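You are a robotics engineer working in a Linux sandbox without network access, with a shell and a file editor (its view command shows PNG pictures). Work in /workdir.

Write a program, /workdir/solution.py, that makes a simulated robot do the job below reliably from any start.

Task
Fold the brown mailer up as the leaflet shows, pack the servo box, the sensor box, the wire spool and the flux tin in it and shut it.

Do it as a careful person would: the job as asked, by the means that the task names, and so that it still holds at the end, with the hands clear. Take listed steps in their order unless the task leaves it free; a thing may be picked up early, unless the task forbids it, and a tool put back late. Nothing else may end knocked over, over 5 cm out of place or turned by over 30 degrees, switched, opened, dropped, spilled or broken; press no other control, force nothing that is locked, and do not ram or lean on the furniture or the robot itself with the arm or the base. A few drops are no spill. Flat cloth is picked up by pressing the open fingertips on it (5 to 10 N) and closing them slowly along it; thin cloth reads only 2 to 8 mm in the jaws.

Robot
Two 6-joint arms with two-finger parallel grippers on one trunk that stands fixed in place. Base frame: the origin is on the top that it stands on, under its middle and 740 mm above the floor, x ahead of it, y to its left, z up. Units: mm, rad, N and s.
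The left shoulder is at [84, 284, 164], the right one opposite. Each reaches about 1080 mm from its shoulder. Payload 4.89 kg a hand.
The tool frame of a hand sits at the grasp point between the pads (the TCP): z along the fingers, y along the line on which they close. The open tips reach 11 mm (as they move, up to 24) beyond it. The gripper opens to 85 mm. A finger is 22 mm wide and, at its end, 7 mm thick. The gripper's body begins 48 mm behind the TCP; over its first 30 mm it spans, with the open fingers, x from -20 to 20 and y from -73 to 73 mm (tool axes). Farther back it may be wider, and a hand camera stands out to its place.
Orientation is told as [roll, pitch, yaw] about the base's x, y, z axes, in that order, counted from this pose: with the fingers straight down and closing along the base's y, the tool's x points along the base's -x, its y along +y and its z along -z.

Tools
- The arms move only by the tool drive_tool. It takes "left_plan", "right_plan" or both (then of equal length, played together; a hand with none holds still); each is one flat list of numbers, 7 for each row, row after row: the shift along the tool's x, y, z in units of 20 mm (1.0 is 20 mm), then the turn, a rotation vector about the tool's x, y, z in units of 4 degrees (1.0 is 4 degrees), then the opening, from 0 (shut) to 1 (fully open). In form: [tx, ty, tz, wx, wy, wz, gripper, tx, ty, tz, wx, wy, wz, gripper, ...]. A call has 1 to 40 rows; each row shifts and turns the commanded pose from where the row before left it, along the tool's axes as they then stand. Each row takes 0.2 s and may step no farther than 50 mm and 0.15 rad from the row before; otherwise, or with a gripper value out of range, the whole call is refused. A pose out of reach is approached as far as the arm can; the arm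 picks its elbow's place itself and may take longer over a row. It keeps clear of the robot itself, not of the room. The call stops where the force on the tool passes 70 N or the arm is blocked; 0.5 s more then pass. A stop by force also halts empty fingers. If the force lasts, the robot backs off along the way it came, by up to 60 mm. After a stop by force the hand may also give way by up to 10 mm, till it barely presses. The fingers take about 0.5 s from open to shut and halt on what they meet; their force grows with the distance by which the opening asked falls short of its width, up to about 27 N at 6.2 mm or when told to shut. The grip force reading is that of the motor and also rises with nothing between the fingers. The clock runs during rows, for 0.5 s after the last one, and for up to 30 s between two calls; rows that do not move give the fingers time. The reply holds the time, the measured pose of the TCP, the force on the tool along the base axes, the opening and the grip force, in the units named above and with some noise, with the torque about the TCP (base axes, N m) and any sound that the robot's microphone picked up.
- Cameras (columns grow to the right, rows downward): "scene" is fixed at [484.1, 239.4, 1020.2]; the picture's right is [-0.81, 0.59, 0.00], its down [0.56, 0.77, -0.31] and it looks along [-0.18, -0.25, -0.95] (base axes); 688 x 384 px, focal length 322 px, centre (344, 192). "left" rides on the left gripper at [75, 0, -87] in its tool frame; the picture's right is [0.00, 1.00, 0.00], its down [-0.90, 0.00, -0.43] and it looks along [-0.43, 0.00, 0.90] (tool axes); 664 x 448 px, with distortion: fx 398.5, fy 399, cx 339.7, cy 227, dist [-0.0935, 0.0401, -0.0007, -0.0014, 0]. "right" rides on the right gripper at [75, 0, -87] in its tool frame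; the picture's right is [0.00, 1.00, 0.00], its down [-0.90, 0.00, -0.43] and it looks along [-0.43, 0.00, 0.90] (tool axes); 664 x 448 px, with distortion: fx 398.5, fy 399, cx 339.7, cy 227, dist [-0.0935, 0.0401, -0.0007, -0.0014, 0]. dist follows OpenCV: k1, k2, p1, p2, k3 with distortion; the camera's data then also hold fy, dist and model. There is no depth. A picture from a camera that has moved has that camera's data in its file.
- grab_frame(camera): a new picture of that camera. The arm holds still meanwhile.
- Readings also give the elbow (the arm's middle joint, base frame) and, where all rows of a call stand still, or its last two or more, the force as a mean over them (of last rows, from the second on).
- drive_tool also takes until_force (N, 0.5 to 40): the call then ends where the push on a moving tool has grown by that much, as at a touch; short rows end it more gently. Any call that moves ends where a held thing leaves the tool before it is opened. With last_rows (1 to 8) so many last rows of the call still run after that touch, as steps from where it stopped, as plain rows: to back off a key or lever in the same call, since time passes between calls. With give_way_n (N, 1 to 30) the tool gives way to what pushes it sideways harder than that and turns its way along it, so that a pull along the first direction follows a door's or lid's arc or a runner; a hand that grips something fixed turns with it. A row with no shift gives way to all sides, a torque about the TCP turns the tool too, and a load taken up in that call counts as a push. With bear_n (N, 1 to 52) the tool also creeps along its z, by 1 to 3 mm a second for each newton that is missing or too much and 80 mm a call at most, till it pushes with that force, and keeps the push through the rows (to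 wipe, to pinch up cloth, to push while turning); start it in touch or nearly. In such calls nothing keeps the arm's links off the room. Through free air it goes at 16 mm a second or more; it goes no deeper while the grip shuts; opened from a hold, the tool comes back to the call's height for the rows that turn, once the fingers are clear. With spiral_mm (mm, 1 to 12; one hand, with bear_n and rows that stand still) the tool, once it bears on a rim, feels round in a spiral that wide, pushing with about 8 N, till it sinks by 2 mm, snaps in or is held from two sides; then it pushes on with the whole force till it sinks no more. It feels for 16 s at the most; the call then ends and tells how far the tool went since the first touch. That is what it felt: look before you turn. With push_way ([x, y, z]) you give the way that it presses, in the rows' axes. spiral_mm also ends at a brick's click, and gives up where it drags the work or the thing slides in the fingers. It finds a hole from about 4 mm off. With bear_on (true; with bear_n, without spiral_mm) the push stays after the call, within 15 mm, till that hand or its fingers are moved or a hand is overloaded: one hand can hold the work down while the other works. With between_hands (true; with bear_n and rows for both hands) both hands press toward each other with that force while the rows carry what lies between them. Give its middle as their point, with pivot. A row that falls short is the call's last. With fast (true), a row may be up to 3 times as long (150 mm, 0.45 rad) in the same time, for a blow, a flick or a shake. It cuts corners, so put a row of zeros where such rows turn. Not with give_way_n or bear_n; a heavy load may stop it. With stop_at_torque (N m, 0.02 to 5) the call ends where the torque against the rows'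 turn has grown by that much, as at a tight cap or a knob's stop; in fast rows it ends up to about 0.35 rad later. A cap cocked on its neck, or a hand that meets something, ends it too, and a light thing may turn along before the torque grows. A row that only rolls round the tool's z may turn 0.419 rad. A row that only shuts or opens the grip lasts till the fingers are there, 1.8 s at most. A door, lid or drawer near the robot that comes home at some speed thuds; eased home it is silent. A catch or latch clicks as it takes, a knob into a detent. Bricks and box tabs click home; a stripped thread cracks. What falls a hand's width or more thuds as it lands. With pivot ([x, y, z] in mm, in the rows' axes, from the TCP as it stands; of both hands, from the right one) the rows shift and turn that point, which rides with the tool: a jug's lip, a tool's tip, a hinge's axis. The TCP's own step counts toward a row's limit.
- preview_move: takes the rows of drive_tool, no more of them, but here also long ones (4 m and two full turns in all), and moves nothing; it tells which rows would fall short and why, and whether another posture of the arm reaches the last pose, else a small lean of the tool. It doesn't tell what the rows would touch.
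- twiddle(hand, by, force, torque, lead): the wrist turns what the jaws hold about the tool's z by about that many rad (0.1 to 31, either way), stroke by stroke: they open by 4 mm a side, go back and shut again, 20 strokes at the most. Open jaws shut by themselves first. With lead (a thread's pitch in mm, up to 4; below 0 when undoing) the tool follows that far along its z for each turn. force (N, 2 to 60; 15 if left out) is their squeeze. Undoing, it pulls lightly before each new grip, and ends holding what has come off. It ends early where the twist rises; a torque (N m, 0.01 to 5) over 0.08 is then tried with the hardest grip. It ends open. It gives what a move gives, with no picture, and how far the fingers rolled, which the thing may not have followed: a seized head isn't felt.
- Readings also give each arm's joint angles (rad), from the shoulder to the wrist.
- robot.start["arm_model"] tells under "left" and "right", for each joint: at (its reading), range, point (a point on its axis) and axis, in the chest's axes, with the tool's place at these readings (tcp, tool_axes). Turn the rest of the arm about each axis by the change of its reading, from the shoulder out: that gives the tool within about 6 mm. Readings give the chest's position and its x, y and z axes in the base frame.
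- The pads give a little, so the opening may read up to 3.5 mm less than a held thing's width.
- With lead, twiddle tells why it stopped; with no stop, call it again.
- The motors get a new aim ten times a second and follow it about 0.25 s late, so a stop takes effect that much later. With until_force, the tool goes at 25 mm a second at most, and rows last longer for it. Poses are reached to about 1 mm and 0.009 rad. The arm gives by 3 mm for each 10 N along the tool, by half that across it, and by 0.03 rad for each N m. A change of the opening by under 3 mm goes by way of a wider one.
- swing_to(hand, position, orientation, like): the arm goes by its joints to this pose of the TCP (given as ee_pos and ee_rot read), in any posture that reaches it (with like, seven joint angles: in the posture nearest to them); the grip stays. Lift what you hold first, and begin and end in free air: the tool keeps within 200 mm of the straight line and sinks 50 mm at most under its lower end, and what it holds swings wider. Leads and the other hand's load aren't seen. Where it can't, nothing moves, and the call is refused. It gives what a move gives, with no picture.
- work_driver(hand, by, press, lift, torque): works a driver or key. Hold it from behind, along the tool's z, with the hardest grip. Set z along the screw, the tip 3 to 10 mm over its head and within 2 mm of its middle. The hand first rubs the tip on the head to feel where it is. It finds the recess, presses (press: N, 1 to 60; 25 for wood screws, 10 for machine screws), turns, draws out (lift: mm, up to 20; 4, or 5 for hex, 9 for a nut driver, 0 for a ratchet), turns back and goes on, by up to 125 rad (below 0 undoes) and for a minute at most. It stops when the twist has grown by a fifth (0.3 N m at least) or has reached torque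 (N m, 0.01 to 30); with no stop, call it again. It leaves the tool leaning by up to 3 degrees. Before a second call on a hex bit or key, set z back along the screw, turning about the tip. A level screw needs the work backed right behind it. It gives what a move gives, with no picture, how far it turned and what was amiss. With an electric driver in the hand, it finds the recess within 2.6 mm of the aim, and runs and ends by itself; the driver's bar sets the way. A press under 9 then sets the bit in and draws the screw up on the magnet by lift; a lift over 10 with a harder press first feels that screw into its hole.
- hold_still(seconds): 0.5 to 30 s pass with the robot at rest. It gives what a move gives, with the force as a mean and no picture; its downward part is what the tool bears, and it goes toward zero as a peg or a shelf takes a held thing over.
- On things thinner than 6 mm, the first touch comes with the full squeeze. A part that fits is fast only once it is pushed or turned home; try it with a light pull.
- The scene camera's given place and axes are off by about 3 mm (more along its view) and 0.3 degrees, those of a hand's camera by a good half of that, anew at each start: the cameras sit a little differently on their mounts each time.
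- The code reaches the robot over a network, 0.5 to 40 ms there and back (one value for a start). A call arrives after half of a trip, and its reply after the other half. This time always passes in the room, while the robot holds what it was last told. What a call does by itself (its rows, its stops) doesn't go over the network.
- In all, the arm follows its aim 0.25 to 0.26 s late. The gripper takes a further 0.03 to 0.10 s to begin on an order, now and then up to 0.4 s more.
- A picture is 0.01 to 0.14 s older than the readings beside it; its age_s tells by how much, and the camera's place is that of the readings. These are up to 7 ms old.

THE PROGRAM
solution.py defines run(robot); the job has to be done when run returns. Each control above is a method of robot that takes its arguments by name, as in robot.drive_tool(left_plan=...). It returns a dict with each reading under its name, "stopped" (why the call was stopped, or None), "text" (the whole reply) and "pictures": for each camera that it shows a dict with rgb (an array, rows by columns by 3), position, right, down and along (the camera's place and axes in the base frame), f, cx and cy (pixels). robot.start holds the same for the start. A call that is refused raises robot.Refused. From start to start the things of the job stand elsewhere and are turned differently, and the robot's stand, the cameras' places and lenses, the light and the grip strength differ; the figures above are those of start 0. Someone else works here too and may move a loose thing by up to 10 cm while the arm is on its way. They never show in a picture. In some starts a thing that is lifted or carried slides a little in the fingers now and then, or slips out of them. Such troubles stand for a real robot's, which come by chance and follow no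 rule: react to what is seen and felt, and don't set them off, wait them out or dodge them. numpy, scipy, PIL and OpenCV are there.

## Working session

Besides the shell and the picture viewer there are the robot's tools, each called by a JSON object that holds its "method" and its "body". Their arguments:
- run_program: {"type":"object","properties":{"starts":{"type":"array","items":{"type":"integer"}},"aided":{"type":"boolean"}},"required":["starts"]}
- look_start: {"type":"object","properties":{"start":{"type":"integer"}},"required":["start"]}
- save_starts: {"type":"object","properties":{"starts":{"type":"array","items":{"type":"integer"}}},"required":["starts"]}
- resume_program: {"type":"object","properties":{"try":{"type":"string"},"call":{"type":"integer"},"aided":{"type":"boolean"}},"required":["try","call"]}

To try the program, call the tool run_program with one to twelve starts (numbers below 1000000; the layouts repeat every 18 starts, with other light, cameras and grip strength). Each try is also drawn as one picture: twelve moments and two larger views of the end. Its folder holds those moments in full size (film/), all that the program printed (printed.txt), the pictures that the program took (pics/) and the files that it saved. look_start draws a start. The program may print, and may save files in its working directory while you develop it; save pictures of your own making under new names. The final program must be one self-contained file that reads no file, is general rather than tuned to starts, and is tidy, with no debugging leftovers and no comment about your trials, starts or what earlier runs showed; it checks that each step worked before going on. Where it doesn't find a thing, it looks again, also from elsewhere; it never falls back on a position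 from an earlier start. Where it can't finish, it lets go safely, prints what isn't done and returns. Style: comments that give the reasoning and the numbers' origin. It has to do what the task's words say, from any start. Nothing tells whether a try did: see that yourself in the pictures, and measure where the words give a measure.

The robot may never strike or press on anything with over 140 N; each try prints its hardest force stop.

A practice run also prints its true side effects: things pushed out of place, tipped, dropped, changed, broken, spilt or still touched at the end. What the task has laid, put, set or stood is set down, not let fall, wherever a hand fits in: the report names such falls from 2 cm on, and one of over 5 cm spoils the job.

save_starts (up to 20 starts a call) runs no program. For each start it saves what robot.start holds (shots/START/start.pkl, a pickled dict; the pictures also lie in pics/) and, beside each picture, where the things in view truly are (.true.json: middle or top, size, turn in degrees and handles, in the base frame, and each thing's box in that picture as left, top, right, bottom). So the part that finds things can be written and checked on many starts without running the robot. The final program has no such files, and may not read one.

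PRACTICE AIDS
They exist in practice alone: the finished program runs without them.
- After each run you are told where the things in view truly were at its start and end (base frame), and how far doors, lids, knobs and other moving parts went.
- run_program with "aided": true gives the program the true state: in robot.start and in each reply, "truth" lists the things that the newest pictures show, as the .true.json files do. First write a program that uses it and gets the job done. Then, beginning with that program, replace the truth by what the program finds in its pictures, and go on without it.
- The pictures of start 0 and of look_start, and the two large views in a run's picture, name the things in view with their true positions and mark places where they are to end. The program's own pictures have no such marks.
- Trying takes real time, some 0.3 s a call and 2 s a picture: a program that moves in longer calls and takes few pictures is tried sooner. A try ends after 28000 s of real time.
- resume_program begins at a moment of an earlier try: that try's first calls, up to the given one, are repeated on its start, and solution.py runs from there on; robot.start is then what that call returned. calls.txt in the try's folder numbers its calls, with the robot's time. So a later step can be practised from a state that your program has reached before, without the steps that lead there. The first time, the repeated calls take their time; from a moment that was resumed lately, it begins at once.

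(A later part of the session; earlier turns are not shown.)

```bash
cd /workdir; cat src/50_robot.py src/70_bench.py src/72_look.py; cat dev/h.py
```

```text
# ---------------------------------------------------------------------------- driving
class Arms:
    """The robot's controls in terms of poses in the base frame.

    drive_tool's rows step on from the pose last commanded, not from the measured one, so
    that pose is kept here; its distance from the measured one is what loads a contact."""

    def __init__(self, robot):
        self.robot, self.reply, self.clicks = robot, robot.start, 0
        self.carrying = None  # the hand that has one of the things to pack
        self.aim = {hand: self.pose(hand) for hand in HANDS}
        self.opening = {hand: min(self.width(hand), FULL_OPENING) for hand in HANDS}

    def pose(self, hand):
        R = Rotation.from_euler("xyz", self.reply[hand + "_ee_rot"]).as_matrix() @ TOOL_DOWN
        return np.array(self.reply[hand + "_ee_pos"], float), R

    def joints(self, hand):
        return np.delete(self.reply[hand + "_joint angles"], 2)  # the third of the seven is a dummy

    def width(self, hand):
        return self.reply[hand + "_gripper_width"]

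    def force(self, hand):
        return np.array(self.reply.get(hand + "_mean force", self.reply[hand + "_force"]), float)

    def balls(self, hand):
        p, R, links = forward_kinematics(hand, self.joints(hand))
        grip, radii = place_gripper(p, R, min(self.width(hand), FULL_OPENING))
        return np.vstack([grip, links]), np.r_[radii, LINK_RADII]

    def drive(self, hand, poses, opening=None, step=45.0, rest=0, **options):
        """Go through the poses in straight lines, in rows of at most step mm, then stand
        for so many rows. Returns whether a touch that was asked for ended the move."""
        if opening is not None:
            self.opening[hand] = float(np.clip(opening, 0, FULL_OPENING))
        grip, aims = self.opening[hand] / FULL_OPENING, self._row_aims(self.aim[hand], poses, step)
        aims += [aims[-1] if aims else self.aim[hand]] * rest
        while aims:
            batch, rows = aims[:40], []
            for (p, R), (q, Q) in zip([self.aim[hand]] + batch, batch):
                rows += [*(R.T @ (q - p) / 20), *(Rotation.from_matrix(R.T @ Q).as_rotvec(degrees=True) / 4), grip]
            self.reply = self.robot.drive_tool(**{hand + "_plan": [float(x) for x in rows]}, **options)
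            self.aim[hand], stopped = batch[-1], self.reply["stopped"]
            self.clicks += self.reply["text"].count("click")
            # A leaning tool gives by up to 0.5 mm for each newton.
            if not stopped and length(self.pose(hand)[0] - self.aim[hand][0]) < 15 + 0.5 * length(self.force(hand)):
                aims = aims[40:]
                continue
            other, other_aim = OTHER[hand], self.aim[OTHER[hand]]
            self.aim.update({h: self.pose(h) for h in (HANDS if stopped else [hand])})
            touched = stopped and "as much as was asked" in stopped
            harmless = stopped and "left the tool" in stopped and not self.carrying
            # A stop makes both arms settle where they are, which takes the push off a holding hand.
            if (touched or harmless) and length(other_aim[0] - self.aim[other][0]) > 2:
                self.drive(other, [other_aim], step=3)
            if touched:
                return True
            if not harmless:
                raise Trouble(f"the {hand} arm did not get through: {stopped or 'it fell short'}")
            # Card that springs off the fingers is taken for a dropped thing: go on from there.
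            row = re.search(r"row (\d+)", stopped)
            aims = self._row_aims(self.aim[hand], aims[(int(row[1]) if row else len(batch)) - 1:], max(step, 8))
        return False

    @staticmethod
    def _row_aims(start, poses, step):
        aims = [start]
        for q, Q in poses:
            p, R = aims[-1]
            twist = Rotation.from_matrix(R.T @ Q).as_rotvec()
            # Rows may be 50 mm and 0.15 rad long; slow rows also turn slowly.
            count = int(np.ceil(max(length(q - p) / step, length(twist) / min(0.14, 0.03 + step / 100), 1e-6)))
            aims += [(p + t * (q - p), R @ Rotation.from_rotvec(t * twist).as_matrix()) for t in np.arange(1, count + 1) / count]
        return aims[1:]

    def guarded(self, hand, poses, newtons, **options):
        """Drive, but never push harder than this."""
        if self.drive(hand, poses, until_force=newtons, **options):
            raise Trouble(f"the {hand} hand met more than {newtons} N")

    def shift(self, hand, by, **options):
        p, R = self.aim[hand]
        return self.drive(hand, [(p + by, R)], **options)

    def follow(self, hand, path, opening=None, step=45.0, rest=0):
        """Drive along a path of postures."""
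        poses = []
        for a, b in zip(path, path[1:]):
            p, R, _ = forward_kinematics(hand, joint_line(a, b, 5))
            turned = Rotation.from_matrix(np.swapaxes(R[:-1], 1, 2) @ R[1:]).magnitude()
            rows = np.r_[0, np.cumsum(np.maximum(length(np.diff(p, axis=0)) / (0.88 * step), turned / 0.12))]
            marks = np.searchsorted(rows, np.linspace(0, rows[-1], int(rows[-1]) + 2)[1:] - 1e-9)
            poses += [(p[i], R[i]) for i in marks]
        self.drive(hand, poses, opening, step, rest)

    def wait(self, seconds):
        while seconds >= 0.5:
            self.reply = self.robot.hold_still(seconds=min(seconds, 30.0))
            self.clicks += self.reply["text"].count("click")
            seconds -= 30.0

    def picture(self, camera):
        return self.robot.grab_frame(camera=camera)["pictures"][camera]


# ---------------------------------------------------------------------------- getting about
LOAD_RADIUS = np.array([42.0])  # round the middle of the pads, enough for any of the things to pack


class Bench:
    """The robot at its table: gets the hands about."""

    def __init__(self, robot):
        self.arms = Arms(robot)
        self.room = self.mailer = self.holding = None

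    def slack_function(self, hand, opening, alone=False):
        other = self.arms.balls(OTHER[hand])
        other = [part[-len(LINK_RADII):][FIXED_LINKS] for part in other] if alone else other
        card = list(self.mailer.slabs().values()) if self.mailer else []

        def slack_of(q):
            slack, balls, radii = self.room.arm_slack(hand, q, opening)
            moving = np.r_[np.ones(len(radii) - len(LINK_RADII), bool), ~FIXED_LINKS]
            if self.arms.carrying == hand:
                load = balls[..., :PAD_BALLS, :].mean(-2, keepdims=True)
                slack = np.minimum(slack, slab_gap(card + self.room.things, load, LOAD_RADIUS))
            return np.minimum.reduce([slack, ball_gap(balls, radii, *other) - HANDS_GAP - 6,
                                      slab_gap(card, balls[..., moving, :], radii[moving]) - 12])
        return slack_of

    def path_to(self, hand, p, R, opening, alone=False, detours=True):
        goal, reach = inverse_kinematics(hand, p, R)
        slack_of = self.slack_function(hand, max(opening, self.arms.opening[hand]), alone)
        if reach < 0 or slack_of(goal) < -12:
            return None
        return find_path(hand, self.arms.joints(hand), goal, slack_of, detours)

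    def travel(self, hand, p, R, opening):
        """Take a hand through free air to a pose; the other arm makes way if need be."""
        path = self.path_to(hand, p, R, opening)
        if path is None and not self.holding:
            wanted = self.path_to(hand, p, R, opening, alone=True)
            if wanted:
                line = np.vstack([joint_line(a, b, 90) for a, b in zip(wanted, wanted[1:])])
                self.park(OTHER[hand], self.room.arm_slack(hand, line, opening, rough=True)[1:])
                path = self.path_to(hand, p, R, opening)
        if path is None:
            raise Trouble(f"the {hand} arm has no free way")
        self.arms.follow(hand, path, opening, rest=2)

    def park(self, hand, *keep_off):
        """Take an arm to the nearest posture that is well clear of some sets of balls."""
        arms = self.arms
        now, opening = arms.joints(hand), arms.opening[hand]
        balls = np.vstack([np.column_stack([b.reshape(-1, 3), np.resize(r, b.size // 3)]) for b, r in keep_off])
        balls = np.vstack([balls, balls + [0, 0, 70, 0]])  # an arm that hangs just over the other one boxes it in
        balls = balls[np.unique(np.round(balls / 25), axis=0, return_index=True)[1]]

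        def gap_at(q):
            own, radii = self.room.arm_slack(hand, q, opening, rough=True)[1:]
            moving = length(own - ARM_BASE * MIRROR[hand] * [1, 1, 0.5]) > 125
            return ball_gap(own[moving], radii[moving], balls[:, :3], balls[:, 3])

        if gap_at(now) > 45:
            return
        p, R = arms.aim[hand]
        rng = np.random.default_rng(1)
        upright = tool_axes(np.degrees(np.arctan2(R[1, 0], R[0, 0])))
        p = p + rng.normal(size=(300, 3)) * [200, 200, 0] + EZ * rng.uniform(0, 350, (300, 1))
        q, reach = inverse_kinematics(hand, p, np.array([R, upright] * 150))
        slack_of = self.slack_function(hand, opening)
        q = q[(reach > 0.05) & (slack_of(q) > 3)]
        gap = np.array([gap_at(posture) for posture in q])
        cost = length((q - now) * JOINT_SWEEP) + 8 * np.maximum(80 - gap, 0) + 15 * np.maximum(20 - slack_of(q), 0)
        for i in [i for i in np.argsort(cost) if gap[i] > HANDS_GAP + 15][:6]:
            path = find_path(hand, now, q[i], slack_of)
            if path:
                return arms.follow(hand, path)
        raise Trouble(f"the {hand} arm cannot make way")

    def clear_away(self, hand, *keep_off):
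        """Park an arm; if the other one has it boxed in, that one draws back first."""
        try:
            self.park(hand, *keep_off)
        except Trouble:
            balls, radii = self.arms.balls(hand)
            self.park(OTHER[hand], (balls, radii + 90))
            self.park(hand, *keep_off)

    def swept(self, hand, move):
        return self.room.pose_slack(hand, *self.mailer.to_base(move.p, move.R), move.opening)[2:]


# ---------------------------------------------------------------------------- looking
CAMERA_PLACE, CAMERA_AXES = np.array([75.0, 0, -87]), unit([[0, 1, 0], [-0.9, 0, -0.43], [-0.43, 0, 0.9]])
CAMERA_FIELD = np.array([0.78, 0.53])  # tangents of half a picture's width and height
GAZE = unit([-0.23, 0, 0.97])  # the middle of what the fingers leave free of the picture, in tool axes
VIEW_TOOLS = np.array([tool_axes(side, lean, side + aside) for side in range(0, 360, 30)
                       for lean, aside in ((0, 0), (18, 0), (35, 0), (-15, 0), (25, 90), (25, -90))])
LOAD_CORNERS = np.array(list(itertools.product((-26, 26), (-31, 31), (0, 32))))  # round a thing in the fingers, in tool axes
SEEN, HINTED = 0.42, 0.2  # scores of a thing that is plainly seen, and of a trace that is worth a closer look


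class Lookout(Bench):
    """Keeps track of the room, the mailer and the things to pack."""

    def __init__(self, robot):
        super().__init__(robot)
        self.mounts = {camera: np.zeros(6) for camera in CAMERA_SLOTS}
        self.things, self.leaflet, self.board = things_to_pack(), None, None
        self.doubted = False  # whether a glance has led to a second look since the last step

    def view(self, camera, picture=None):
        balls, radii = zip(*[self.arms.balls(hand) for hand in HANDS])
        return View(picture or self.arms.picture(camera), np.vstack(balls), np.concatenate(radii), camera).corrected(self.mounts[camera])

    def of_mailer(self, view):
        """The board and the leaflet's drawings are as brown as the mailer, and the things hide parts of it."""
        hulls = [self.leaflet.corners(), self.board.corners(BOARD_TOP / 2)]
        for thing in self.things:
            if thing.packed:
                thing.place = self.spot_for(thing)
            if thing.place is not None:
                slab = thing.slab().grown(5)
                hulls.append(np.vstack([slab.corners(slab.half), slab.corners(-slab.half)]))
        if self.arms.carrying:
            p, R = self.arms.pose(self.arms.carrying)
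            hulls.append(p + LOAD_CORNERS @ R.T)
        return functools.reduce(View.without, hulls, view)

    def spot_for(self, thing):
        return self.mailer.place + self.mailer.axes @ [*thing.spot, 0]

    def view_from_best(self, target, distances, doubt, hands=HANDS):
        """Take a free hand to a viewpoint, and a picture from there. doubt(hand, eye, axes, shown) is what
        a viewpoint would leave open, where shown(points) tells which of some points it sees."""
        arms, R = self.arms, np.tile(VIEW_TOOLS, (len(distances), 1, 1))
        eyes = target - np.repeat(distances, len(VIEW_TOOLS))[:, None] * (R @ GAZE)
        p, options, rated = eyes - R @ CAMERA_PLACE, [], []
        for hand in hands:
            if not self.holding or self.holding[0] != hand:
                q, reach = inverse_kinematics(hand, p, R)
                some = np.flatnonzero(reach > 0)
                costs = (length((q[some] - arms.joints(hand)) * JOINT_SWEEP) / 600
                         - comfort(self.slack_function(hand, arms.opening[hand])(q[some]) - 5))
                options += [(cost, hand, i, q[i]) for cost, i in zip(costs, some) if np.isfinite(cost)]
        for cost, hand, i, q in sorted(options, key=lambda option: option[0])[:90]:
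            if len(rated) > 9 and cost > min(rated)[0]:
                break
            own, other = self.room.arm_slack(hand, q, arms.opening[hand])[1:], arms.balls(OTHER[hand])
            balls, radii = np.vstack([own[0], other[0], MAST_BALLS[:, :3]]), np.r_[own[1], other[1], MAST_BALLS[:, 3]]
            axes = CAMERA_AXES @ R[i].T

            def shown(points):
                rays = unit(points - eyes[i])
                framed = (np.abs(rays @ axes[:2].T) < (rays @ axes[2])[:, None] * CAMERA_FIELD).all(1)
                return framed & ~hidden(eyes[i], rays, balls, radii + 5)
            rated.append((cost + doubt(hand, eyes[i], axes, shown), hand, i))
        for detours, count in ((False, 10), (True, 3)):
            for _, hand, i in sorted(rated)[:count]:
                path = self.path_to(hand, p[i], R[i], arms.opening[hand], detours=detours)
                if path:
                    arms.follow(hand, path, rest=2)
                    return self.view(hand)
        raise Trouble("no hand gets to where it could look")

    def view_points(self, points, distances, facing=EZ):
        return self.view_from_best(points.mean(0), distances, lambda hand, eye, axes, shown: 12 * (1 - shown(points).mean())
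                                   + 4 * (1 - unit(eye - points.mean(0)) @ facing))

    def view_mailer(self, state, information, wanted, distances=(300, 380), hands=HANDS):
        """A view from where the standard deviations of a state would come closest to the wanted ones."""
        rims = Rims(state)
        weights = 0.3 + np.minimum(length(rims.motions[3:]).T @ (1 / wanted[3:SHAPE]), 1)
< truncated lines 278-302 >
...(450, 550), (350, 620), (400, 500)):
            for points, facing in ((self.board.corners(), EZ), (self.leaflet.corners(), self.leaflet.axes[:, 2]),
                                   (self.mailer.origin + rim_points(FLAT) @ self.mailer.axes.T, EZ)):
                with contextlib.suppress(Trouble):
                    views.append(self.view_points(np.vstack([points, points.mean(0)]), distances, facing))
            views.append(self.view("scene"))
            if self.find_room(views, 0):
                break
            self.find_room(views, 40)
            views = views[-8:]
        else:
            raise Trouble("the blank, the board or the leaflet was not found")
        self.calibrate()
        for view in views:
            self.note_things(view)

    def calibrate(self):
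        """The flat blank, seen from several sides, tells how the hands' cameras sit on their mounts."""
        state, views = state_of(self.mailer), []
        spread, wanted = spreads(30, 0.01, 0.65), spreads(1.0, np.inf, 0.16)
        wanted[CAMERA_SLOTS["scene"]] = np.inf
        fit = Fit(state, np.diag(spread ** -2.0), spread, 1.0)
        for hand in HANDS:
            with contextlib.suppress(Trouble):
                self.clear_away(OTHER[hand], (self.mailer.origin + np.outer([100, 250, 400], EZ), np.full(3, 170.0)))
            for _ in range(3):
                with contextlib.suppress(Trouble):
                    view = self.view_mailer(state, fit.information, wanted, (240, 360), [hand])
                    alone = self.judge([view], [state], {}, spreads(15, 0.01))
                    if alone.match < 0.7:
                        continue
                    # Pictures from before someone moved the blank are of no use any more.
                    views = views * bool(length((alone.state - state)[:3] * [1, 1, 3]) < 14) + [view]
                    state[:3] = alone.state[:3] if len(views) == 1 else state[:3]
                    fit = refined(views, state, state, spread, (8, 6, 4, 2.5, 2, 2))
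                    state[:3], self.mailer = fit.state[:3], self.mailer.moved(*fit.state[:3])
        if not views:
            raise Trouble("the blank cannot be made out")
        self.mounts.update({hand: fit.state[CAMERA_SLOTS[hand]] for hand in HANDS})

    def judge(self, views, guesses, limits, spread):
        fit = fitted(views, guesses, limits, spread)
        if borne_out(views, fit, 0.8):
            return fit
        return refitted(views, views + [self.of_mailer(self.view("scene"))], fit, guesses, limits, spread)

    def adopt(self, state):
        mailer = mailer_of(state)
        self.mailer = mailer.folded({name: 90.0 for name in held_fast(mailer.folds)})

    def look(self, outcomes=({},), limits=None, place=4.0):
        """See what became of the mailer. Outcomes are likely changes of its folds, the likeliest first;
        limits are the ranges of the creases that may have changed, the one that matters most first."""
        limits, guesses = limits or {}, [state_of(self.mailer.folded(changes)) for changes in outcomes]
        self.adopt(guesses[0])
        spread, views = spreads(place, 2.0, special={name: 12 for name in limits}), []
        wanted = spreads(0.9, np.inf, np.inf, {name: 5 if i else 2 for i, name in enumerate(limits)})
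        wanted[CAMERA_SLOTS["scene"]] = np.inf
        fit = Fit(guesses[0], np.diag(spread ** -2.0), spread, 0.0)
        for _ in range(3):
            views.append(self.view_mailer(fit.state, fit.information, wanted))
            fit = self.judge(views, guesses, limits, spread)
            self.adopt(fit.state)
            if fit.match > 0.75 and (fit.sigma < 2.6 * wanted).all():
                return
        if fit.match < 0.55:
            raise Trouble("the mailer cannot be made out")

    def glance(self, hand):
        """Check and sharpen what is known of the mailer, from where a hand is about to go in. Such a picture may
        show little of it, so one that does not fit is followed up by a proper look, but only once."""
        view = self.view(hand)
        views = [self.of_mailer(view)]
        fit = fitted(views, [state_of(self.mailer)], {}, spreads(2.2, 2.0))
        if borne_out(views, fit, 0.62):
            self.adopt(fit.state)
        elif not self.doubted:
            self.doubted = True
            raise Surprise("the mailer does not look as it did")
        return view

    def support(self, point):
        """The height of what a thing at this point would stand on; None off the table."""
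        if (np.abs(self.mailer.from_base(point)[:2]) < [SIDE_X, WALL_Y]).all():
            return CARD
        if self.board.distance(point * [1, 1, 0] + EZ) < 3:
            return BOARD_TOP
        return 0.0 if self.room.on_table(point) > 0 else None

    def note_things(self, view, things=None, enough=SEEN):
        """Take over the places of those things that a view shows, and return them. Off the board they are obstacles of their own."""
        view, found = view.without(self.leaflet.corners()), []
        for thing in things or self.things:
            score, place, foot = thing.sought(view, self.support)
            if score > enough:
                if thing.place is not None:  # a box looks the same when turned by half, a round thing always
                    place[2] = thing.place[2] + (0 if thing.round else wrap(place[2] - thing.place[2], 180))
                thing.place, thing.foot = place, foot
                found.append(thing)
        self.room.things[2:] = [thing.slab() for thing in self.things if thing.place is not None and not thing.foot]
        return found

    def search(self, thing):
        """Look for a thing: where it was, wherever the scene camera has a trace of it, and then all over the table."""
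        def targets():
            if thing.place is not None:
                yield thing.slab().origin, 110
            yield self.board.origin, 150
            yield self.mailer.origin, 120
            if self.note_things(self.view("scene"), [thing], HINTED):
                yield thing.slab().origin, 60
            spots = [self.room.table.at(x, y) for x in (-280, 0, 280) for y in (-450, -150, 150, 450)]
            yield from [(spot, 170) for spot in sorted(spots, key=lambda spot: length(spot - self.board.origin))]

        for middle, radius in targets():
            with contextlib.suppress(Trouble):
                points = middle + np.vstack([ring(radius, 0, 8), ring(radius / 3, 0, 8)])
                view = self.view_points(points, (330, 420))
                if thing in self.note_things(view, [other for other in self.things if other is thing or not other.packed]):
                    return
        raise Trouble(f"the {thing.name} was not found")


# ======== dev harness
import time, pickle, traceback, builtins, os, resource
np.set_printoptions(precision=1,suppress=True,linewidth=220)
TN={'front':'front wall','back':'back wall','lid':'lid','tuck':'tuck flap'}
for s_,w_ in ((1,'right'),(-1,'left')):
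    for a_,b_ in (('front ear','front ear'),('back ear','back ear'),('wing','lid wing'),('outer','outer wall'),('top','wall top'),('inner','inner wall')): TN[a_,s_]=w_+' '+b_
SHORT={k:(k if isinstance(k,str) else ''.join(w[0] for w in k[0].split())+'+-'[k[1]<0]) for k in TN}
class Enough(BaseException): pass
class Spy:
    def __init__(s,robot):
        s.r=robot; s.start=robot.start; s.Refused=robot.Refused; s.T={}; s.seen=set(); s.note(robot.start); s.b=None; s.n=0; s.told={}; s.h='left'; s.t=robot.start['time']; s.f=open('rows.txt','w')
    def note(s,l):
        s.seen=set()
        for t in l.get('truth',[]): s.T[t['name']]=t; s.seen.add(t['name'])
        return l
    def folds(s): return ' '.join('%s=%d'%(SHORT[k],s.T['brown mailer '+n]['now']) for k,n in TN.items() if 'brown mailer '+n in s.T and s.told.get(k,0)!=round(s.T['brown mailer '+n]['now']) and not s.told.update({k:round(s.T['brown mailer '+n]['now'])}))
    def __getattr__(s,name):
        f=getattr(s.r,name)
        def g(**k):
            if s.t>STOP_T: raise Enough()
            l=s.note(f(**k)); s.n+=1; s.t=l.get('time',s.t)
            if name in('drive_tool','hold_still'):
                h=s.h='left' if 'left_plan' in k else 'right' if 'right_plan' in k else s.h; m=s.b.mailer or Mailer(0,0,0); t=s.T.get('brown mailer',{})
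                F=np.array(l.get(h+'_mean force',l[h+'_force']))
                builtins.print(' #%d %s t%.0f'%(s.n,h[0],l['time']),m.from_base(np.array(l[h+'_ee_pos'])),'F',F@m.axes,'w%.1f'%l[h+'_gripper_width'],s.folds(),'H',np.array(l[OTHER[h]+'_force'])@m.axes,m.from_base(np.array(t.get('centre',[0,0,0])))[:2],'%.0f'%wrap(t.get('yaw',0)-m.yaw),t.get('tilt') or '',(l['stopped'] or '')[:110],[x for x in l['text'].split('\n') if 'lick' in x or 'hear' in x or 'thud' in x] or '',file=s.f,flush=True)
            return l
        return g
_run=run
def run(robot):
    global print
    f=open('log.txt','w'); spy=Spy(robot); recs=[]; t0=time.time()
    def print(*a):
        for o in (f,spy.f): builtins.print('[%d t%.0f]'%(spy.n,spy.t),*a,file=o,flush=True)
    def true_mailer(b):
        t=spy.T.get('brown mailer')
        return t and Mailer(t['centre'][0],t['centre'][1],t['yaw'],{**b.mailer.folds,**{k:spy.T['brown mailer '+n]['now'] for k,n in TN.items() if 'brown mailer '+n in spy.seen}})
    def compare(b,tag,names=()):
        m=true_mailer(b)
        if not m: return print('   ',tag,b.mailer.place,' '.join('%s=%.0f'%(SHORT[k],b.mailer.folds[k]) for k in names))
        e=np.r_[m.from_base(b.mailer.origin)[:2],wrap(b.mailer.yaw-m.yaw)]; d={k:b.mailer.folds[k]-m.folds[k] for k in TN}
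        fast=[k for k in held_fast(m.folds) if k in held_fast(b.mailer.folds)]
        bad=length(e[:2])>4 or abs(e[2])>2.5 or any(abs(d[k])>10 for k in TN if k not in fast)
        print('   ',tag,'err',e,' '.join('%s=%.0f(%+.0f)'%(SHORT[k],m.folds[k],d[k]) for k in TN if k in names or abs(d[k])>4 and k not in fast),'BAD' if bad else '')
        if bad and OVERRIDE: b.adopt(state_of(m))
    def wrap_method(cls,name):
        def deco(g):
            old=getattr(cls,name); setattr(cls,name,lambda *a,**k:g(old,*a,**k))
        return deco
    @wrap_method(Lookout,'__init__')
    def _(old,b,r): spy.b=b; b.mailer=None; old(b,r)
    @wrap_method(Lookout,'view')
    def _(old,b,camera,picture=None):
        v=old(b,camera,picture); B=[b.arms.balls(h) for h in HANDS]
        v.rec=dict(call=0 if picture else spy.n,camera=camera,balls=np.vstack([B[0][0],B[1][0]]).astype('f4'),radii=np.r_[B[0][1],B[1][1]].astype('f4'),mount=b.mounts[camera].copy(),truth=[spy.T[n] for n in spy.seen],leaflet=b.leaflet and b.leaflet.corners(),board=b.board and b.board.corners(4),pose=b.arms.pose(camera) if camera!='scene' else None)
        recs.append(('view',v.rec)); return v
    @wrap_method(Lookout,'judge')
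    def _(old,b,views,guesses,limits,spread):
        t=time.process_time(); fit=old(b,views,guesses,limits,spread); m=true_mailer(b)
        recs.append(('judge',dict(views=[v.rec for v in views],guesses=guesses,limits=limits,spread=spread,state=fit.state,truth=m and state_of(m))))
        print('      judge',[v.rec['call'] for v in views],views[-1].camera,'match %.2f stray %.2f'%(fit.match,stray_share(views,fit.state)),'sig',fit.sigma[:3],[round(float(fit.sigma[SLOT[n]]),1) for n in limits],'%.1fs'%(time.process_time()-t)); return fit
    @wrap_method(Lookout,'look')
    def _(old,b,outcomes=({},),limits=None,**k):
        try: old(b,outcomes,limits,**k)
        except Trouble as e:
            print('    LOOK FAILED',e)
            if not OVERRIDE: raise
        compare(b,'look',list(limits or ()))
    @wrap_method(Lookout,'glance')
    def _(old,b,hand):
        was=b.mailer.place
        prior=state_of(b.mailer)
        try: return old(b,hand)
        finally:
            m=true_mailer(b); recs.append(('glance',dict(view=[r for k,r in recs if k=='view'][-1],prior=prior,truth=m and state_of(m))))
            compare(b,'glance %s moved %s'%(last_match[0],b.mailer.place-was))
    global borne_out
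    last_match=['']; old_borne=borne_out
    def borne_out(views,fit,match): last_match[0]='m%.2f s%.2f'%(fit.match,stray_share(views,fit.state)); return old_borne(views,fit,match)
    @wrap_method(Lookout,'find_room')
    def _(old,b,views,margin):
        r=old(b,views,margin); T=spy.T; ax=lambda s:np.degrees(np.arctan2(s.axes[1,0],s.axes[0,0]))
        tr=lambda key:[(np.array(t['centre'][:2]),t['yaw']) for n,t in T.items() if key in n and 'centre' in t][:1]
        print('    room',r,'table',b.room.table.origin[:2],'%.0f'%ax(b.room.table),'leaflet',(b.leaflet.origin+96*heading(ax(b.leaflet)+90))[:2],'%.0f'%ax(b.leaflet),tr('leaflet'),'board',b.board.origin[:2],'%.0f'%ax(b.board),tr('board'),'blank',b.mailer.place); return r
    @wrap_method(Lookout,'calibrate')
    def _(old,b):
        old(b); print('    mounts',*[np.round(b.mounts[h]*[1,1,1,10,10,10],1) for h in HANDS]); compare(b,'calibrated')
    @wrap_method(Lookout,'note_things')
    def _(old,b,view,things=None,enough=SEEN):
        found=old(b,view,things,enough); out=[]
        for t in things or b.things:
            T=spy.T.get(t.name)
            if t in found: out.append('%s %s'%(t.name[:4],'%s/%s'%(t.place,t.foot) if not T else np.r_[t.place[:2]-T['centre'][:2],0 if t.round else wrap(t.place[2]-T['yaw'],180),t.foot+t.height/2-T['centre'][2]]))
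            elif things: out.append(t.name[:4]+' MISSED')
            if things and T and t.foot==CARD: out.append('in box at %s %.0f'%(true_mailer(b).from_base(np.array(T['centre'])),wrap(T['yaw']-b.mailer.yaw,180)))
        print('    things',view.rec['call'],view.camera,*out); return found
    @wrap_method(Thing,'slide_in')
    def _(old,t,view,p,R):
        r=old(t,view,p,R); T=spy.T.get(t.name); print('    slide_in',r,T and (np.array(T['centre'])-p)@R); return r
    @wrap_method(Worker,'slide')
    def _(old,b,h,g,c): print('  slide',h,'clamp' if g.clamps else 'drag',c[0],c[-1],len(c)); old(b,h,g,c)
    @wrap_method(Worker,'bring_out')
    def _(old,b,t): was=t.place; old(b,t); print('  brought out',was,t.place,b.grasp[1:])
    @wrap_method(Worker,'prepare')
    def _(old,b,task):
        h,m=old(b,task); o=b.holding and b.holding[1]
        print('  prepared',h,m.p[2],m.R[2][:,2]*100,'hold',o and (o.p[3],o.R[3][:,2]*100),'cpu %.0f real %.0f mem %d'%(time.process_time(),time.time()-t0,resource.getrusage(0).ru_maxrss/1e3)); return h,m
    @wrap_method(Job,'stand_clear')
    def _(old,b):
        old(b); spy.grab_frame(camera='scene'); print('FINAL',' '.join('%s=%d'%(SHORT[k],spy.T['brown mailer '+n]['now']) for k,n in TN.items() if 'brown mailer '+n in spy.T))
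    try: (RUN or _run)(spy)
    except Enough: print('ENOUGH')
    except Exception: print('CRASH',traceback.format_exc())
    print('END cpu %.0f real %.0f'%(time.process_time(),time.time()-t0),os.getpid(),os.cpu_count())
    pickle.dump(recs,open('recs.pkl','wb'))
```

```bash
cd /workdir; cat /tmp/d.py; cat /tmp/g.py; cat /tmp/g2.py; cat dev/x20.py; cat dev/rp.py; sed -n 1,60p src/10_math.py
```

```text
import sys; sys.path[:0]=['/workdir']
import os, numpy as np
exec(''.join(open('/workdir/src/'+f).read() for f in sorted(os.listdir('/workdir/src'))))
for lid in (-30,-27,-25,-23,-20,-15,-10,0):
    F={**FLAT,'front':90,'back':90,'lid':lid,'tuck':23,**{(n,s):90 for n in ('front ear','back ear','outer','top','inner') for s in SIDES}}
    out=[]
    for t in things_to_pack():
        mv=stowings(F,t.spot,90 if t.round else 0,t.width)
        out.append([[round(float(card_slack(fold_up(F),m.p[k],m.R[k],m.opening)+9),1) for k in range(4)] for m in mv])
    print(lid,out[1],out[2])
exec(open('/workdir/dev/rp.py').read())
D=pickle.load(open('/workdir/runs/046_start37/probe.pkl','rb')); free=Room(Slab([0,0,0],np.eye(3),centred(TABLE),0),[],[])
rows=[]
for d in D:
    m=re.search(r'\(row (\d+): (.*?);',d['text'])
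    if not m: continue
    k=int(m[1])-1; q=d['q'][max(k-1,0)]
    sl,B,r=free.arm_slack('left',q,d['op']); ng=len(r)-len(LINK_RADII); nm=lambda i:'grip%d'%i if i<ng else str(LINK_NAMES[i-ng])
    g=np.array([mast_gap(B[i:i+1],r[i:i+1]) for i in range(len(r))]); i=g.argmin()
    none=np.zeros(ng,bool); low,far=np.flatnonzero(np.r_[none,LOW_LINKS]),np.flatnonzero(np.r_[~none,WRIST_LINKS])
    G=length(B[far,None]-B[None,low])-r[far,None]-r[None,low]; a,b=np.unravel_index(G.argmin(),G.shape)
    og=ball_gap(B,r,*d['other'])
    kind='mast' if g[i]<G.min() else 'self'
    rows.append((kind,nm(i) if kind=='mast' else nm(far[a])+'/'+nm(low[b]),round(float(min(g[i],G.min()))),B[i].round() if kind=='mast' else '',m[2],k,round(float(og))))
by=collections.defaultdict(list)
for x in rows: by[x[0],x[1]].append(x)
for k,v in sorted(by.items()):
    gs=sorted(x[2] for x in v); top=max(v,key=lambda x:x[2]); print(k,len(v),gs[0],gs[len(gs)//2],gs[-1],top[3],top[5],top[6],set(x[4] for x in v))
exec(open('/tmp/g.py').read().split('rows=[]')[0])
out=[]
for d in D:
    m=re.search(r'\(row (\d+): (.*?);',d['text'])
    if not m: continue
    k=int(m[1])-1; q=d['q'][max(k-1,0)]
    sl,B,r=free.arm_slack('left',q,d['op']); ng=len(r)-len(LINK_RADII); nm=lambda i:'grip%d'%i if i<ng else str(LINK_NAMES[i-ng])+str(LINK_BALLS[i-ng][1])
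    g=np.array([mast_gap(B[i:i+1],r[i:i+1]) for i in range(len(r))]); i=g.argmin()
    if g[i]<35 and (i>=ng or i==31):
        o=B[i]-POLE_START; rad=o-(o@POLE_WAY)*POLE_WAY
        out.append((nm(i),round(float(B[i,2])),round(float(np.degrees(np.arctan2(rad[1],rad[0])))),round(float(g[i])),np.degrees(q[[0,3,4]]).round()))
for n,v in itertools.groupby(sorted(out,key=lambda x:x[:2]),key=lambda x:x[0]): print(n,' '.join('z%d/a%d:%d'%x[1:4] for x in v))
def RUN(robot):
    job=Job(robot); arms=job.arms
    views=[job.view(c,p) for c,p in robot.start['pictures'].items()]; job.find_room(views,10)
    rng=np.random.default_rng(int(abs(job.mailer.place[2]))); data=[]; free=Room(job.room.table,[],[])
    hand='left' if abs(job.mailer.place[2])>20 else 'right'; m=MIRROR[hand]; o=OTHER[hand]
    job.travel(o,np.array([-150,-700,450.])*MIRROR[o] if o=='left' else np.array([350,-450,450.]),tool_axes(0),40.)
    for p0,cam in (((-230,-110,170),180),((-130,-200,170),270),((150,-130,250),0),((130,-240,180),90),((-260,-20,170),90),((-200,-280,170),180)):
      for extra in (0,90,180,270):
        p0_=np.array(p0,float)*m; op=float(rng.choice([0,30,56]))
        try: job.travel(hand,p0_,tool_axes(cam+extra),op)
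        except Trouble as e: print('skip',p0,extra,e); continue
        p,R=arms.aim[hand]; n=0
        for _ in range(1500):
            t=p+rng.normal(size=3)*[70,70,0]; t[2]=rng.uniform(30,150)
            Q=turn(heading(rng.uniform(0,360)),rng.uniform(0,40))@turn(EZ,rng.normal()*35)@R
            tw=Rotation.from_matrix(R.T@Q).as_rotvec(); ts=np.arange(1,41)/40
            P=p+ts[:,None]*(t-p); RR=R@Rotation.from_rotvec(ts[:,None]*tw).as_matrix()
            q,reach=inverse_kinematics(hand,P,RR)
            if reach.min()<0 or np.abs(np.diff(q,axis=0)).max()>1: continue
            sl,balls,radii=free.arm_slack(hand,q,op)
            if (balls[...,2]-radii)[:,:len(radii)-len(LINK_RADII)].min()<3 or sl[-1]>-22 or sl[-1]<-60: continue
            rows=[]
            for (a,A),(b,B) in zip([(p,R)]+list(zip(P,RR)),zip(P,RR)): rows+=[*(A.T@(b-a)/20),*(Rotation.from_matrix(A.T@B).as_rotvec(degrees=True)/4),op/85]
            try: l=robot.r.preview_move(**{hand+'_plan':[float(x) for x in rows]})
            except robot.Refused as e: print('refused',e); continue
            data.append(dict(hand=hand,q=q,op=op,text=l['text'],other=arms.balls(o))); n+=1
            if n>=22: break
        print(p0,extra,n,data and data[-1]['text'][:300]); pickle.dump(data,open('probe.pkl','wb'))
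import os; os.environ['OMP_NUM_THREADS']=os.environ['OPENBLAS_NUM_THREADS']='1'
import glob,pickle,json,sys,time
for _f in sorted(glob.glob('/workdir/src/*.py')): exec(compile(open(_f).read(),_f,'exec'))
np.set_printoptions(precision=1,suppress=True,linewidth=220)
SHORT={k:(k if isinstance(k,str) else ''.join(w[0] for w in k[0].split())+'+-'[k[1]<0]) for k in PANELS}
@functools.lru_cache(20)
def recs(d):
    R=pickle.load(open('/workdir/runs/%s/recs.pkl'%d,'rb')); fs=sorted((f[:-4] for f in glob.glob('/workdir/runs/%s/pics/*.png'%d) if '/000_' not in f),key=lambda f:int(f.split('/')[-1].split('_')[0]))
    V=[r for k,r in R if k=='view' and r['call']]
    for r,f in zip(V,fs): assert f.endswith(r['camera']),(f,r['call']); r['file']=f
    return R
def pic(d,r):
    f=r.get('file','/workdir/runs/%s/pics/000_%s'%(d,r['camera']))
    p=json.load(open(f+'.json')); p['rgb']=cv2.imread(f+'.png')[...,::-1]; return p
def view(d,r,mask=True):
    p=pic(d,r); v=View(p,r['balls'].astype(float),r['radii'].astype(float),r['camera']).corrected(r['mount']); rgb=np.ascontiguousarray(p['rgb'])
    if 'dist' in p: rgb=cv2.undistort(rgb,np.array([[v.focal[0],0,v.centre[0]],[0,v.focal[1],v.centre[1]],[0,0,1]]),np.array(p['dist'],float))
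    v.rgb=rgb; v.rec=r
    if mask and r['leaflet'] is not None: v=v.without(r['leaflet']).without(r['board'])
    return v
def overlay(v,states,cols=((0,255,0),(255,0,0),(0,0,255)),mode='rgb',text=''):
    im=v.rgb.copy() if mode=='rgb' else np.dstack([(255*v.brown).astype(np.uint8)]*3)
    im=(im*(0.55+0.45*v.free[...,None])).astype(np.uint8)
    for s,c in zip(states,cols):
        if s is None: continue
        for sl in mailer_of(s).slabs().values():
            cs=sl.corners()
            if ((cs-v.eye)@v.axes[2]).min()>1: cv2.polylines(im,[np.round(16*v.project(cs).clip(-3000,3000)).astype(np.int32)],True,c,1,cv2.LINE_AA,4)
    cv2.putText(im,text,(5,18),0,0.6,(255,255,0),2)
    return cv2.resize(im,(664,448))
def sheet(ims,name,cols=3,scale=0.75):
    ims=[cv2.resize(i,None,fx=scale,fy=scale,interpolation=cv2.INTER_AREA) for i in ims]
    ims+= [ims[0]*0]*(-len(ims)%cols)
    cv2.imwrite(name,np.vstack([np.hstack(ims[i:i+cols]) for i in range(0,len(ims),cols)])[...,::-1])
def judges(d): return [r for k,r in recs(d) if k=='judge']
def judge_at(d,call): return [j for j in judges(d) if j['views'][-1]['call']<=call][-1]
import collections
import contextlib
import copy
import functools
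import itertools
import re

import cv2
import numpy as np
from scipy import ndimage
from scipy.sparse import csr_matrix
from scipy.sparse.csgraph import dijkstra
from scipy.spatial.transform import Rotation

# Units: mm, N, s; angles of hinges and tool leans in degrees, all others in rad.
EX, EY, EZ = np.eye(3)
HANDS = ("left", "right")
OTHER = {"left": "right", "right": "left"}
TOOL_DOWN = np.diag([-1.0, 1.0, -1.0])  # the tool's axes at roll = pitch = yaw = 0


class Trouble(Exception):
    """A step cannot be done, or did not work."""


class Surprise(Trouble):
    """Something is not where it was when a step was planned."""


def unit(v):
    v = np.asarray(v, float)
    return v / np.linalg.norm(v, axis=-1, keepdims=True)


def length(v):
    return np.sqrt(np.einsum("...i,...i", v, v))


def turn(axis, degrees):
    return Rotation.from_rotvec(np.asarray(axis, float) * np.radians(degrees)).as_matrix()


def heading(degrees):
    return np.array([np.cos(np.radians(degrees)), np.sin(np.radians(degrees)), 0.0])


def wrap(degrees, period=360.0):
    return (degrees + period / 2) % period - period / 2


def tool_axes(camera_side, lean=0.0, lean_side=0.0):
    """Axes of a tool that points down with its camera toward one heading, and whose
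    wrist is then leant by so many degrees toward another."""
    x = heading(camera_side)
    upright = np.column_stack([x, np.cross(-EZ, x), -EZ])
    return turn(np.cross(EZ, heading(lean_side)), lean) @ upright
```

```bash
cd /workdir; for s in 23 28 29 36; do echo == $s; grep "BAD\|\] (\|FAILED\|CRASH\|in box\|END\|Not \|FINAL\|MISSED" runs/045_start$s/log.txt | cut -c1-190; done
```

```text
== 23
[49 t113] (the mailer does not look as it did)
[84 t192] (the mailer does not look as it did)
[114 t255] (the mailer does not look as it did)
[341 t821]     things 341 right serv [-0.2  0.1  0.   0. ] in box at [  1.1 -21.9  12. ] 1
[357 t846]   brought out [324.  415.3 -16.8] [291.2 386.6 -24.9] ('right', (-90, 15, 50), 70)
[373 t870]     things 373 right sens [ 0.7 -0.  -0.2 -0.5] in box at [-1.1 23.3 12. ] -0
[391 t898]     things 391 right wire [-0.4  0.7  0.   0. ] in box at [-50.2  -0.2  12. ] -65
[407 t930]     things 407 right flux [ 0.1  0.8  0.  -0.5] in box at [48.8 -1.3 12. ] 55
[516 t1183]     look err [-0.6  0.1  0.6] lid=91(-93) tuck=88(-68) BAD
[521 t1198]     glance m0.96 s0.19 moved [0. 0. 0.] err [-0.6  0.1  0.6] lid=91(-93) tuck=88(-68) BAD
[521 t1198] (the mailer does not look as it did)
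[523 t1203]     look err [0.9 0.9 0.7] lid=91(-93) tuck=88(-68) BAD
[526 t1216]     glance m0.96 s0.28 moved [0. 0. 0.] err [0.9 0.9 0.7] lid=91(-93) tuck=88(-68) BAD
[529 t1226] (the fingers missed the card)
[536 t1241]     look err [ 0.4 -1.  -0.2] back=91(+12) lid=91(-93) tuck=88(-69) BAD
[536 t1241] (the hands find no way to bend the tuck flap)
[538 t1245]     look err [ 2.5 -2.8 -0.4] back=91(+10) lid=91(-94) tuck=88(-69) BAD
[538 t1245] (the hands find no way to bend the tuck flap)
[541 t1248]     look err [ 3.1  0.3 -0.3] lid=91(-84) tuck=88(-89) BAD
[544 t1260]     glance m0.97 s0.15 moved [-1.7  4.4  0.2] err [-1.4 -1.4 -0.2] lid=91(-84) tuck=88(-89) BAD
[547 t1270] (the fingers missed the card)
[553 t1284]     look err [-1.3  0.5 -0. ] lid=91(-84) tuck=88(-89) BAD
[555 t1291]     glance m0.95 s0.16 moved [0. 0. 0.] err [-1.3  0.5 -0. ] lid=91(-84) tuck=88(-89) BAD
[559 t1301] Not finished: the fingers missed the card.
[559 t1301] Not packed: nothing
[563 t1312] END cpu 100 real 3237 7711 2
== 28
[127 t307]     look err [-0.6  1.7  0.4] back=44(-8) lid=1(+12) tuck=25(+0) BAD
[132 t313]     glance m0.99 s0.01 moved [ 0.4 -0.2 -0. ] err [ 0.1 -0.6  0.4] back=43(-6) lid=1(+12) BAD
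[139 t322]     glance m0.86 s0.00 moved [ 0.7 -0.8 -0.2] err [-0.4 -1.5  0.2] back=43(-5) lid=1(+10) BAD
[188 t477]     glance m0.98 s0.00 moved [0.  0.4 0. ] err [ 1.8 -1.2 -0.2] fe+=2(-13) BAD
[346 t860]     things 346 left serv [-0.   1.   0.2  0. ] sens [ 0.3  1.   0.  -0.5] wire [-0.7  0.5  0.   0. ] flux MISSED
[364 t899]     things 364 right serv [-0.5  0.1  0.1  0. ] in box at [ -2.2 -16.5  12. ] 0
[364 t899] (no hand can take the sensor box into the box)
[386 t936]     things 386 right sens [-0.7 -0.2 -0.8 -0.5] in box at [-1.1 23.7 12. ] -0
[402 t961]     things 402 right wire [-0.5  0.7  0.   0. ] in box at [-51.   -1.7  12. ] 87
[418 t986]     things 418 right flux [-0.7 -0.   0.  -0.5] in box at [50.1 -0.9 12. ] 46
[513 t1218]     look err [ 1.1  0.4 -0.1] lid=92(-16) tuck=87(+4) BAD
[513 t1218] (the hands find no way to tuck the lid in)
[519 t1227]     look err [-2.9 -0.5 -0.1] lid=92(-15) tuck=87(+5) BAD
[519 t1227] (the hands find no way to tuck the lid in)
[521 t1229]     look err [-2.9 -0.7 -0.1] lid=92(-15) tuck=87(+5) BAD
[521 t1229] (the hands find no way to tuck the lid in)
[523 t1230]     look err [-2.9 -0.7 -0.1] lid=92(-15) tuck=87(+5) BAD
[523 t1230] (the hands find no way to tuck the lid in)
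[525 t1232]     look err [-2.5 -0.5 -0. ] lid=92(-14) tuck=87(+5) BAD
[525 t1232] (the hands find no way to tuck the lid in)
[536 t1246] FINAL front=89 back=90 lid=92 tuck=87 fe+=89 be+=89 w+=96 o+=89 t+=93 i+=85 fe-=89 be-=89 w-=95 o-=89 t-=90 i-=88
[536 t1246] END cpu 80 real 3175 7664 2
== 29
[86 t204]     glance m0.93 s0.00 moved [1. 0. 0.] err [-0.4  0.9 -0.4] tuck=29(-11) BAD
[191 t481]     look err [-0.4  1.1 -0.3] back=68(+2) fe+=-10(+10) be+=89(-1) BAD
[198 t492]     glance m0.94 s0.00 moved [-0.4  0.5  0. ] err [-0.8  0.6 -0.3] fe+=-10(+10) BAD
[203 t500]     glance m0.85 s0.01 moved [ 0.4 -0.4  0.1] err [-0.4  0.  -0.2] fe+=-10(+10) BAD
[210 t527]     look err [-0.4 -0.2 -0.2] back=71(+2) fe+=-10(+10) be-=87(+1) BAD
[369 t876]     things 369 right serv [0.3 0.  1.2 0. ] in box at [  0.  -19.2  12. ] -0
[383 t908]   brought out [ 197.4 -354.1  -20.1] [ 229.3 -329.   -24.6] ('left', (90, 30, 50), 70)
[401 t935]     things 401 left sens [-0.4  0.4  0.2 -0.5] in box at [-1.3 27.1 12. ] 1
[417 t959]     things 417 left wire [-0.2  0.1  0.   0. ] in box at [-51.6  -0.1  12. ] 26
[433 t985]     things 433 left flux [-0.2 -0.2  0.  -0.5] in box at [49.6 -0.2 12. ] -33
[523 t1195]     look err [1.8 0.6 0.2] lid=91(-114) tuck=88(-47) BAD
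[529 t1202]     glance m0.86 s0.11 moved [-0.6  0.5  0.1] err [0.2 0.7 0.4] lid=91(-114) tuck=88(-47) BAD
[536 t1212]     glance m1.00 s0.20 moved [0. 0. 0.] err [0.2 0.7 0.4] lid=91(-114) tuck=88(-47) BAD
[536 t1212] (the mailer does not look as it did)
[542 t1221]     look err [-0.7 -2.   0.2] back=91(-34) lid=91(-105) tuck=88(-47) BAD
[545 t1234]     glance m0.89 s0.21 moved [0. 0. 0.] err [-0.7 -2.   0.2] back=91(-34) lid=91(-105) tuck=88(-47) BAD
[548 t1244] (the fingers missed the card)
[554 t1252]     look err [ 1.7 -1.5  0.4] back=91(-34) lid=91(-105) tuck=88(-47) BAD
[556 t1259]     glance m0.84 s0.15 moved [-1.8  2.3  0.1] err [-0.3 -3.6  0.5] back=91(-34) lid=91(-105) tuck=88(-47) BAD
[559 t1269] (the fingers missed the card)
[565 t1277]     look err [ 1.4 -2.   0.5] front=85(+4) back=91(-34) lid=91(-105) tuck=88(-47) BAD
[567 t1285]     glance m0.84 s0.14 moved [-2.6  2.4  0.2] err [-0.5 -5.   0.7] front=85(+4) back=91(-34) lid=91(-105) tuck=88(-47) BAD
[570 t1294] (the fingers missed the card)
[577 t1302]     look err [ 2.3 -2.4 -0.1] back=91(-20) lid=91(-102) tuck=88(-47) BAD
[579 t1310]     glance m0.80 s0.15 moved [-0.1  1.2 -0.2] err [ 1.2 -2.6 -0.3] back=91(-19) lid=91(-101) tuck=88(-47) BAD
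[586 t1325]     glance m0.89 s0.24 moved [0. 0. 0.] err [ 0.2 -2.8 -0.3] back=91(-19) lid=91(-101) tuck=89(-47) BAD
[601 t1361]     look err [ 1.8 -2.1  0.6] lid=90(-85) tuck=89(-67) BAD
[607 t1382]     glance m1.00 s0.18 moved [0. 0. 0.] err [-1.1 -2.6  0.6] lid=90(-84) tuck=89(-68) BAD
[607 t1382] (the mailer does not look as it did)
[611 t1387]     look err [ 1.6 -1.4  0.4] lid=90(-84) tuck=89(-68) BAD
[613 t1394]     glance m0.97 s0.17 moved [0. 0. 0.] err [ 1.6 -1.4  0.4] lid=90(-84) tuck=89(-68) BAD
[616 t1404] (the fingers missed the card)
[622 t1412]     look err [ 2.1 -1.8  0.6] lid=91(-85) tuck=88(-67) BAD
[625 t1428]     glance m0.95 s0.12 moved [-2.2  3.6 -0.1] err [-1.1 -4.5  0.5] front=85(+5) lid=91(-85) tuck=88(-67) BAD
[628 t1438] (the fingers missed the card)
[635 t1447]     look err [-0.8 -1.3 -0.2] front=86(+4) back=91(+12) lid=91(-87) tuck=88(-82) BAD
[635 t1447] (the hands find no way to bend the tuck flap)
[637 t1450]     look err [-1.  -1.5 -0.2] front=86(+4) back=91(+13) lid=91(-86) tuck=88(-81) BAD
[637 t1450] (the hands find no way to bend the tuck flap)
[639 t1453]     look err [-0.8 -1.8 -0.2] front=86(+4) back=91(+13) lid=91(-86) tuck=88(-81) BAD
[639 t1453] Not finished: the hands find no way to bend the tuck flap.
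[639 t1453] Not packed: nothing
[639 t1453] END cpu 134 real 3537 7681 2
== 36
[26 t64] (the mailer does not look as it did)
[55 t127] (the mailer does not look as it did)
[294 t710]     look err [ 0.1 -4.9  0.2] front=86(+5) back=90(-2) o+=90(+0) t+=90(+0) i+=90(+0) fe-=88(+9) BAD
[307 t738]     glance m1.00 s0.01 moved [ 0.5  2.3 -0. ] err [ 3.9 -0.9  0.2]  BAD
[368 t854]     things 368 right serv [0.7 0.5 0.3 0. ] in box at [  1.2 -18.   12. ] -0
[368 t854] (no hand can take the sensor box into the box)
[372 t859] (no hand can take the sensor box into the box)
[376 t867] (no hand can take the sensor box into the box)
[396 t925]     things 396 right sens [ 0.9 -0.4  0.3 -0.5] in box at [-1.1 26.1 12. ] -0
[401 t933] (the wire spool is not in the fingers)
[423 t967]     things 423 right wire [ 0.9 -1.4  0.   0. ] in box at [-50.7  -1.9  12. ] 71
[436 t987]   brought out [200.8 331.    0. ] [261.3 320.1   0.9] ('right', (280, 15, 39), 59)
[452 t1009]     things 452 right flux [ 0.8 -1.2  0.  -0.5] in box at [52.  0. 12.] -66
[568 t1281]     look err [0.2 1.7 0.4] lid=91(-32) tuck=88(+40) w+=94(-5) BAD
[570 t1286]     glance m0.82 s0.08 moved [ 0.8 -0.8 -0.1] err [0.5 0.6 0.4] lid=91(-32) tuck=88(+40) w+=94(-5) BAD
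[577 t1298]     glance m0.87 s0.05 moved [ 0.8 -2.2 -0. ] err [ 0.  -1.7  0.3] lid=91(-32) tuck=88(+40) w+=94(-5) BAD
[591 t1338]     look err [-1.4  0.5 -0.2] lid=91(-46) tuck=88(+53) w+=94(-5) BAD
[591 t1338] (the hands find no way to tuck the lid in)
[596 t1344]     look err [-1.2  0.1 -0.3] lid=91(-46) w+=94(-5) BAD
[596 t1344] (the hands find no way to tuck the lid in)
[598 t1346]     look err [-1.4 -0.1 -0.3] lid=91(-46) w+=94(-5) BAD
[598 t1346] (the hands find no way to tuck the lid in)
[600 t1348]     look err [-1.1 -0.1 -0.3] lid=91(-46) w+=94(-5) BAD
[600 t1348] (the hands find no way to tuck the lid in)
[602 t1349]     look err [-1.  -0.2 -0.3] lid=91(-45) w+=94(-5) BAD
[602 t1349] (the hands find no way to tuck the lid in)
[604 t1351]     look err [-1.3 -0.3 -0.3] lid=91(-45) w+=94(-5) BAD
[604 t1351] Not finished: the hands find no way to tuck the lid in.
[604 t1351] Not packed: nothing
[604 t1351] END cpu 111 real 3416 7644 2
```

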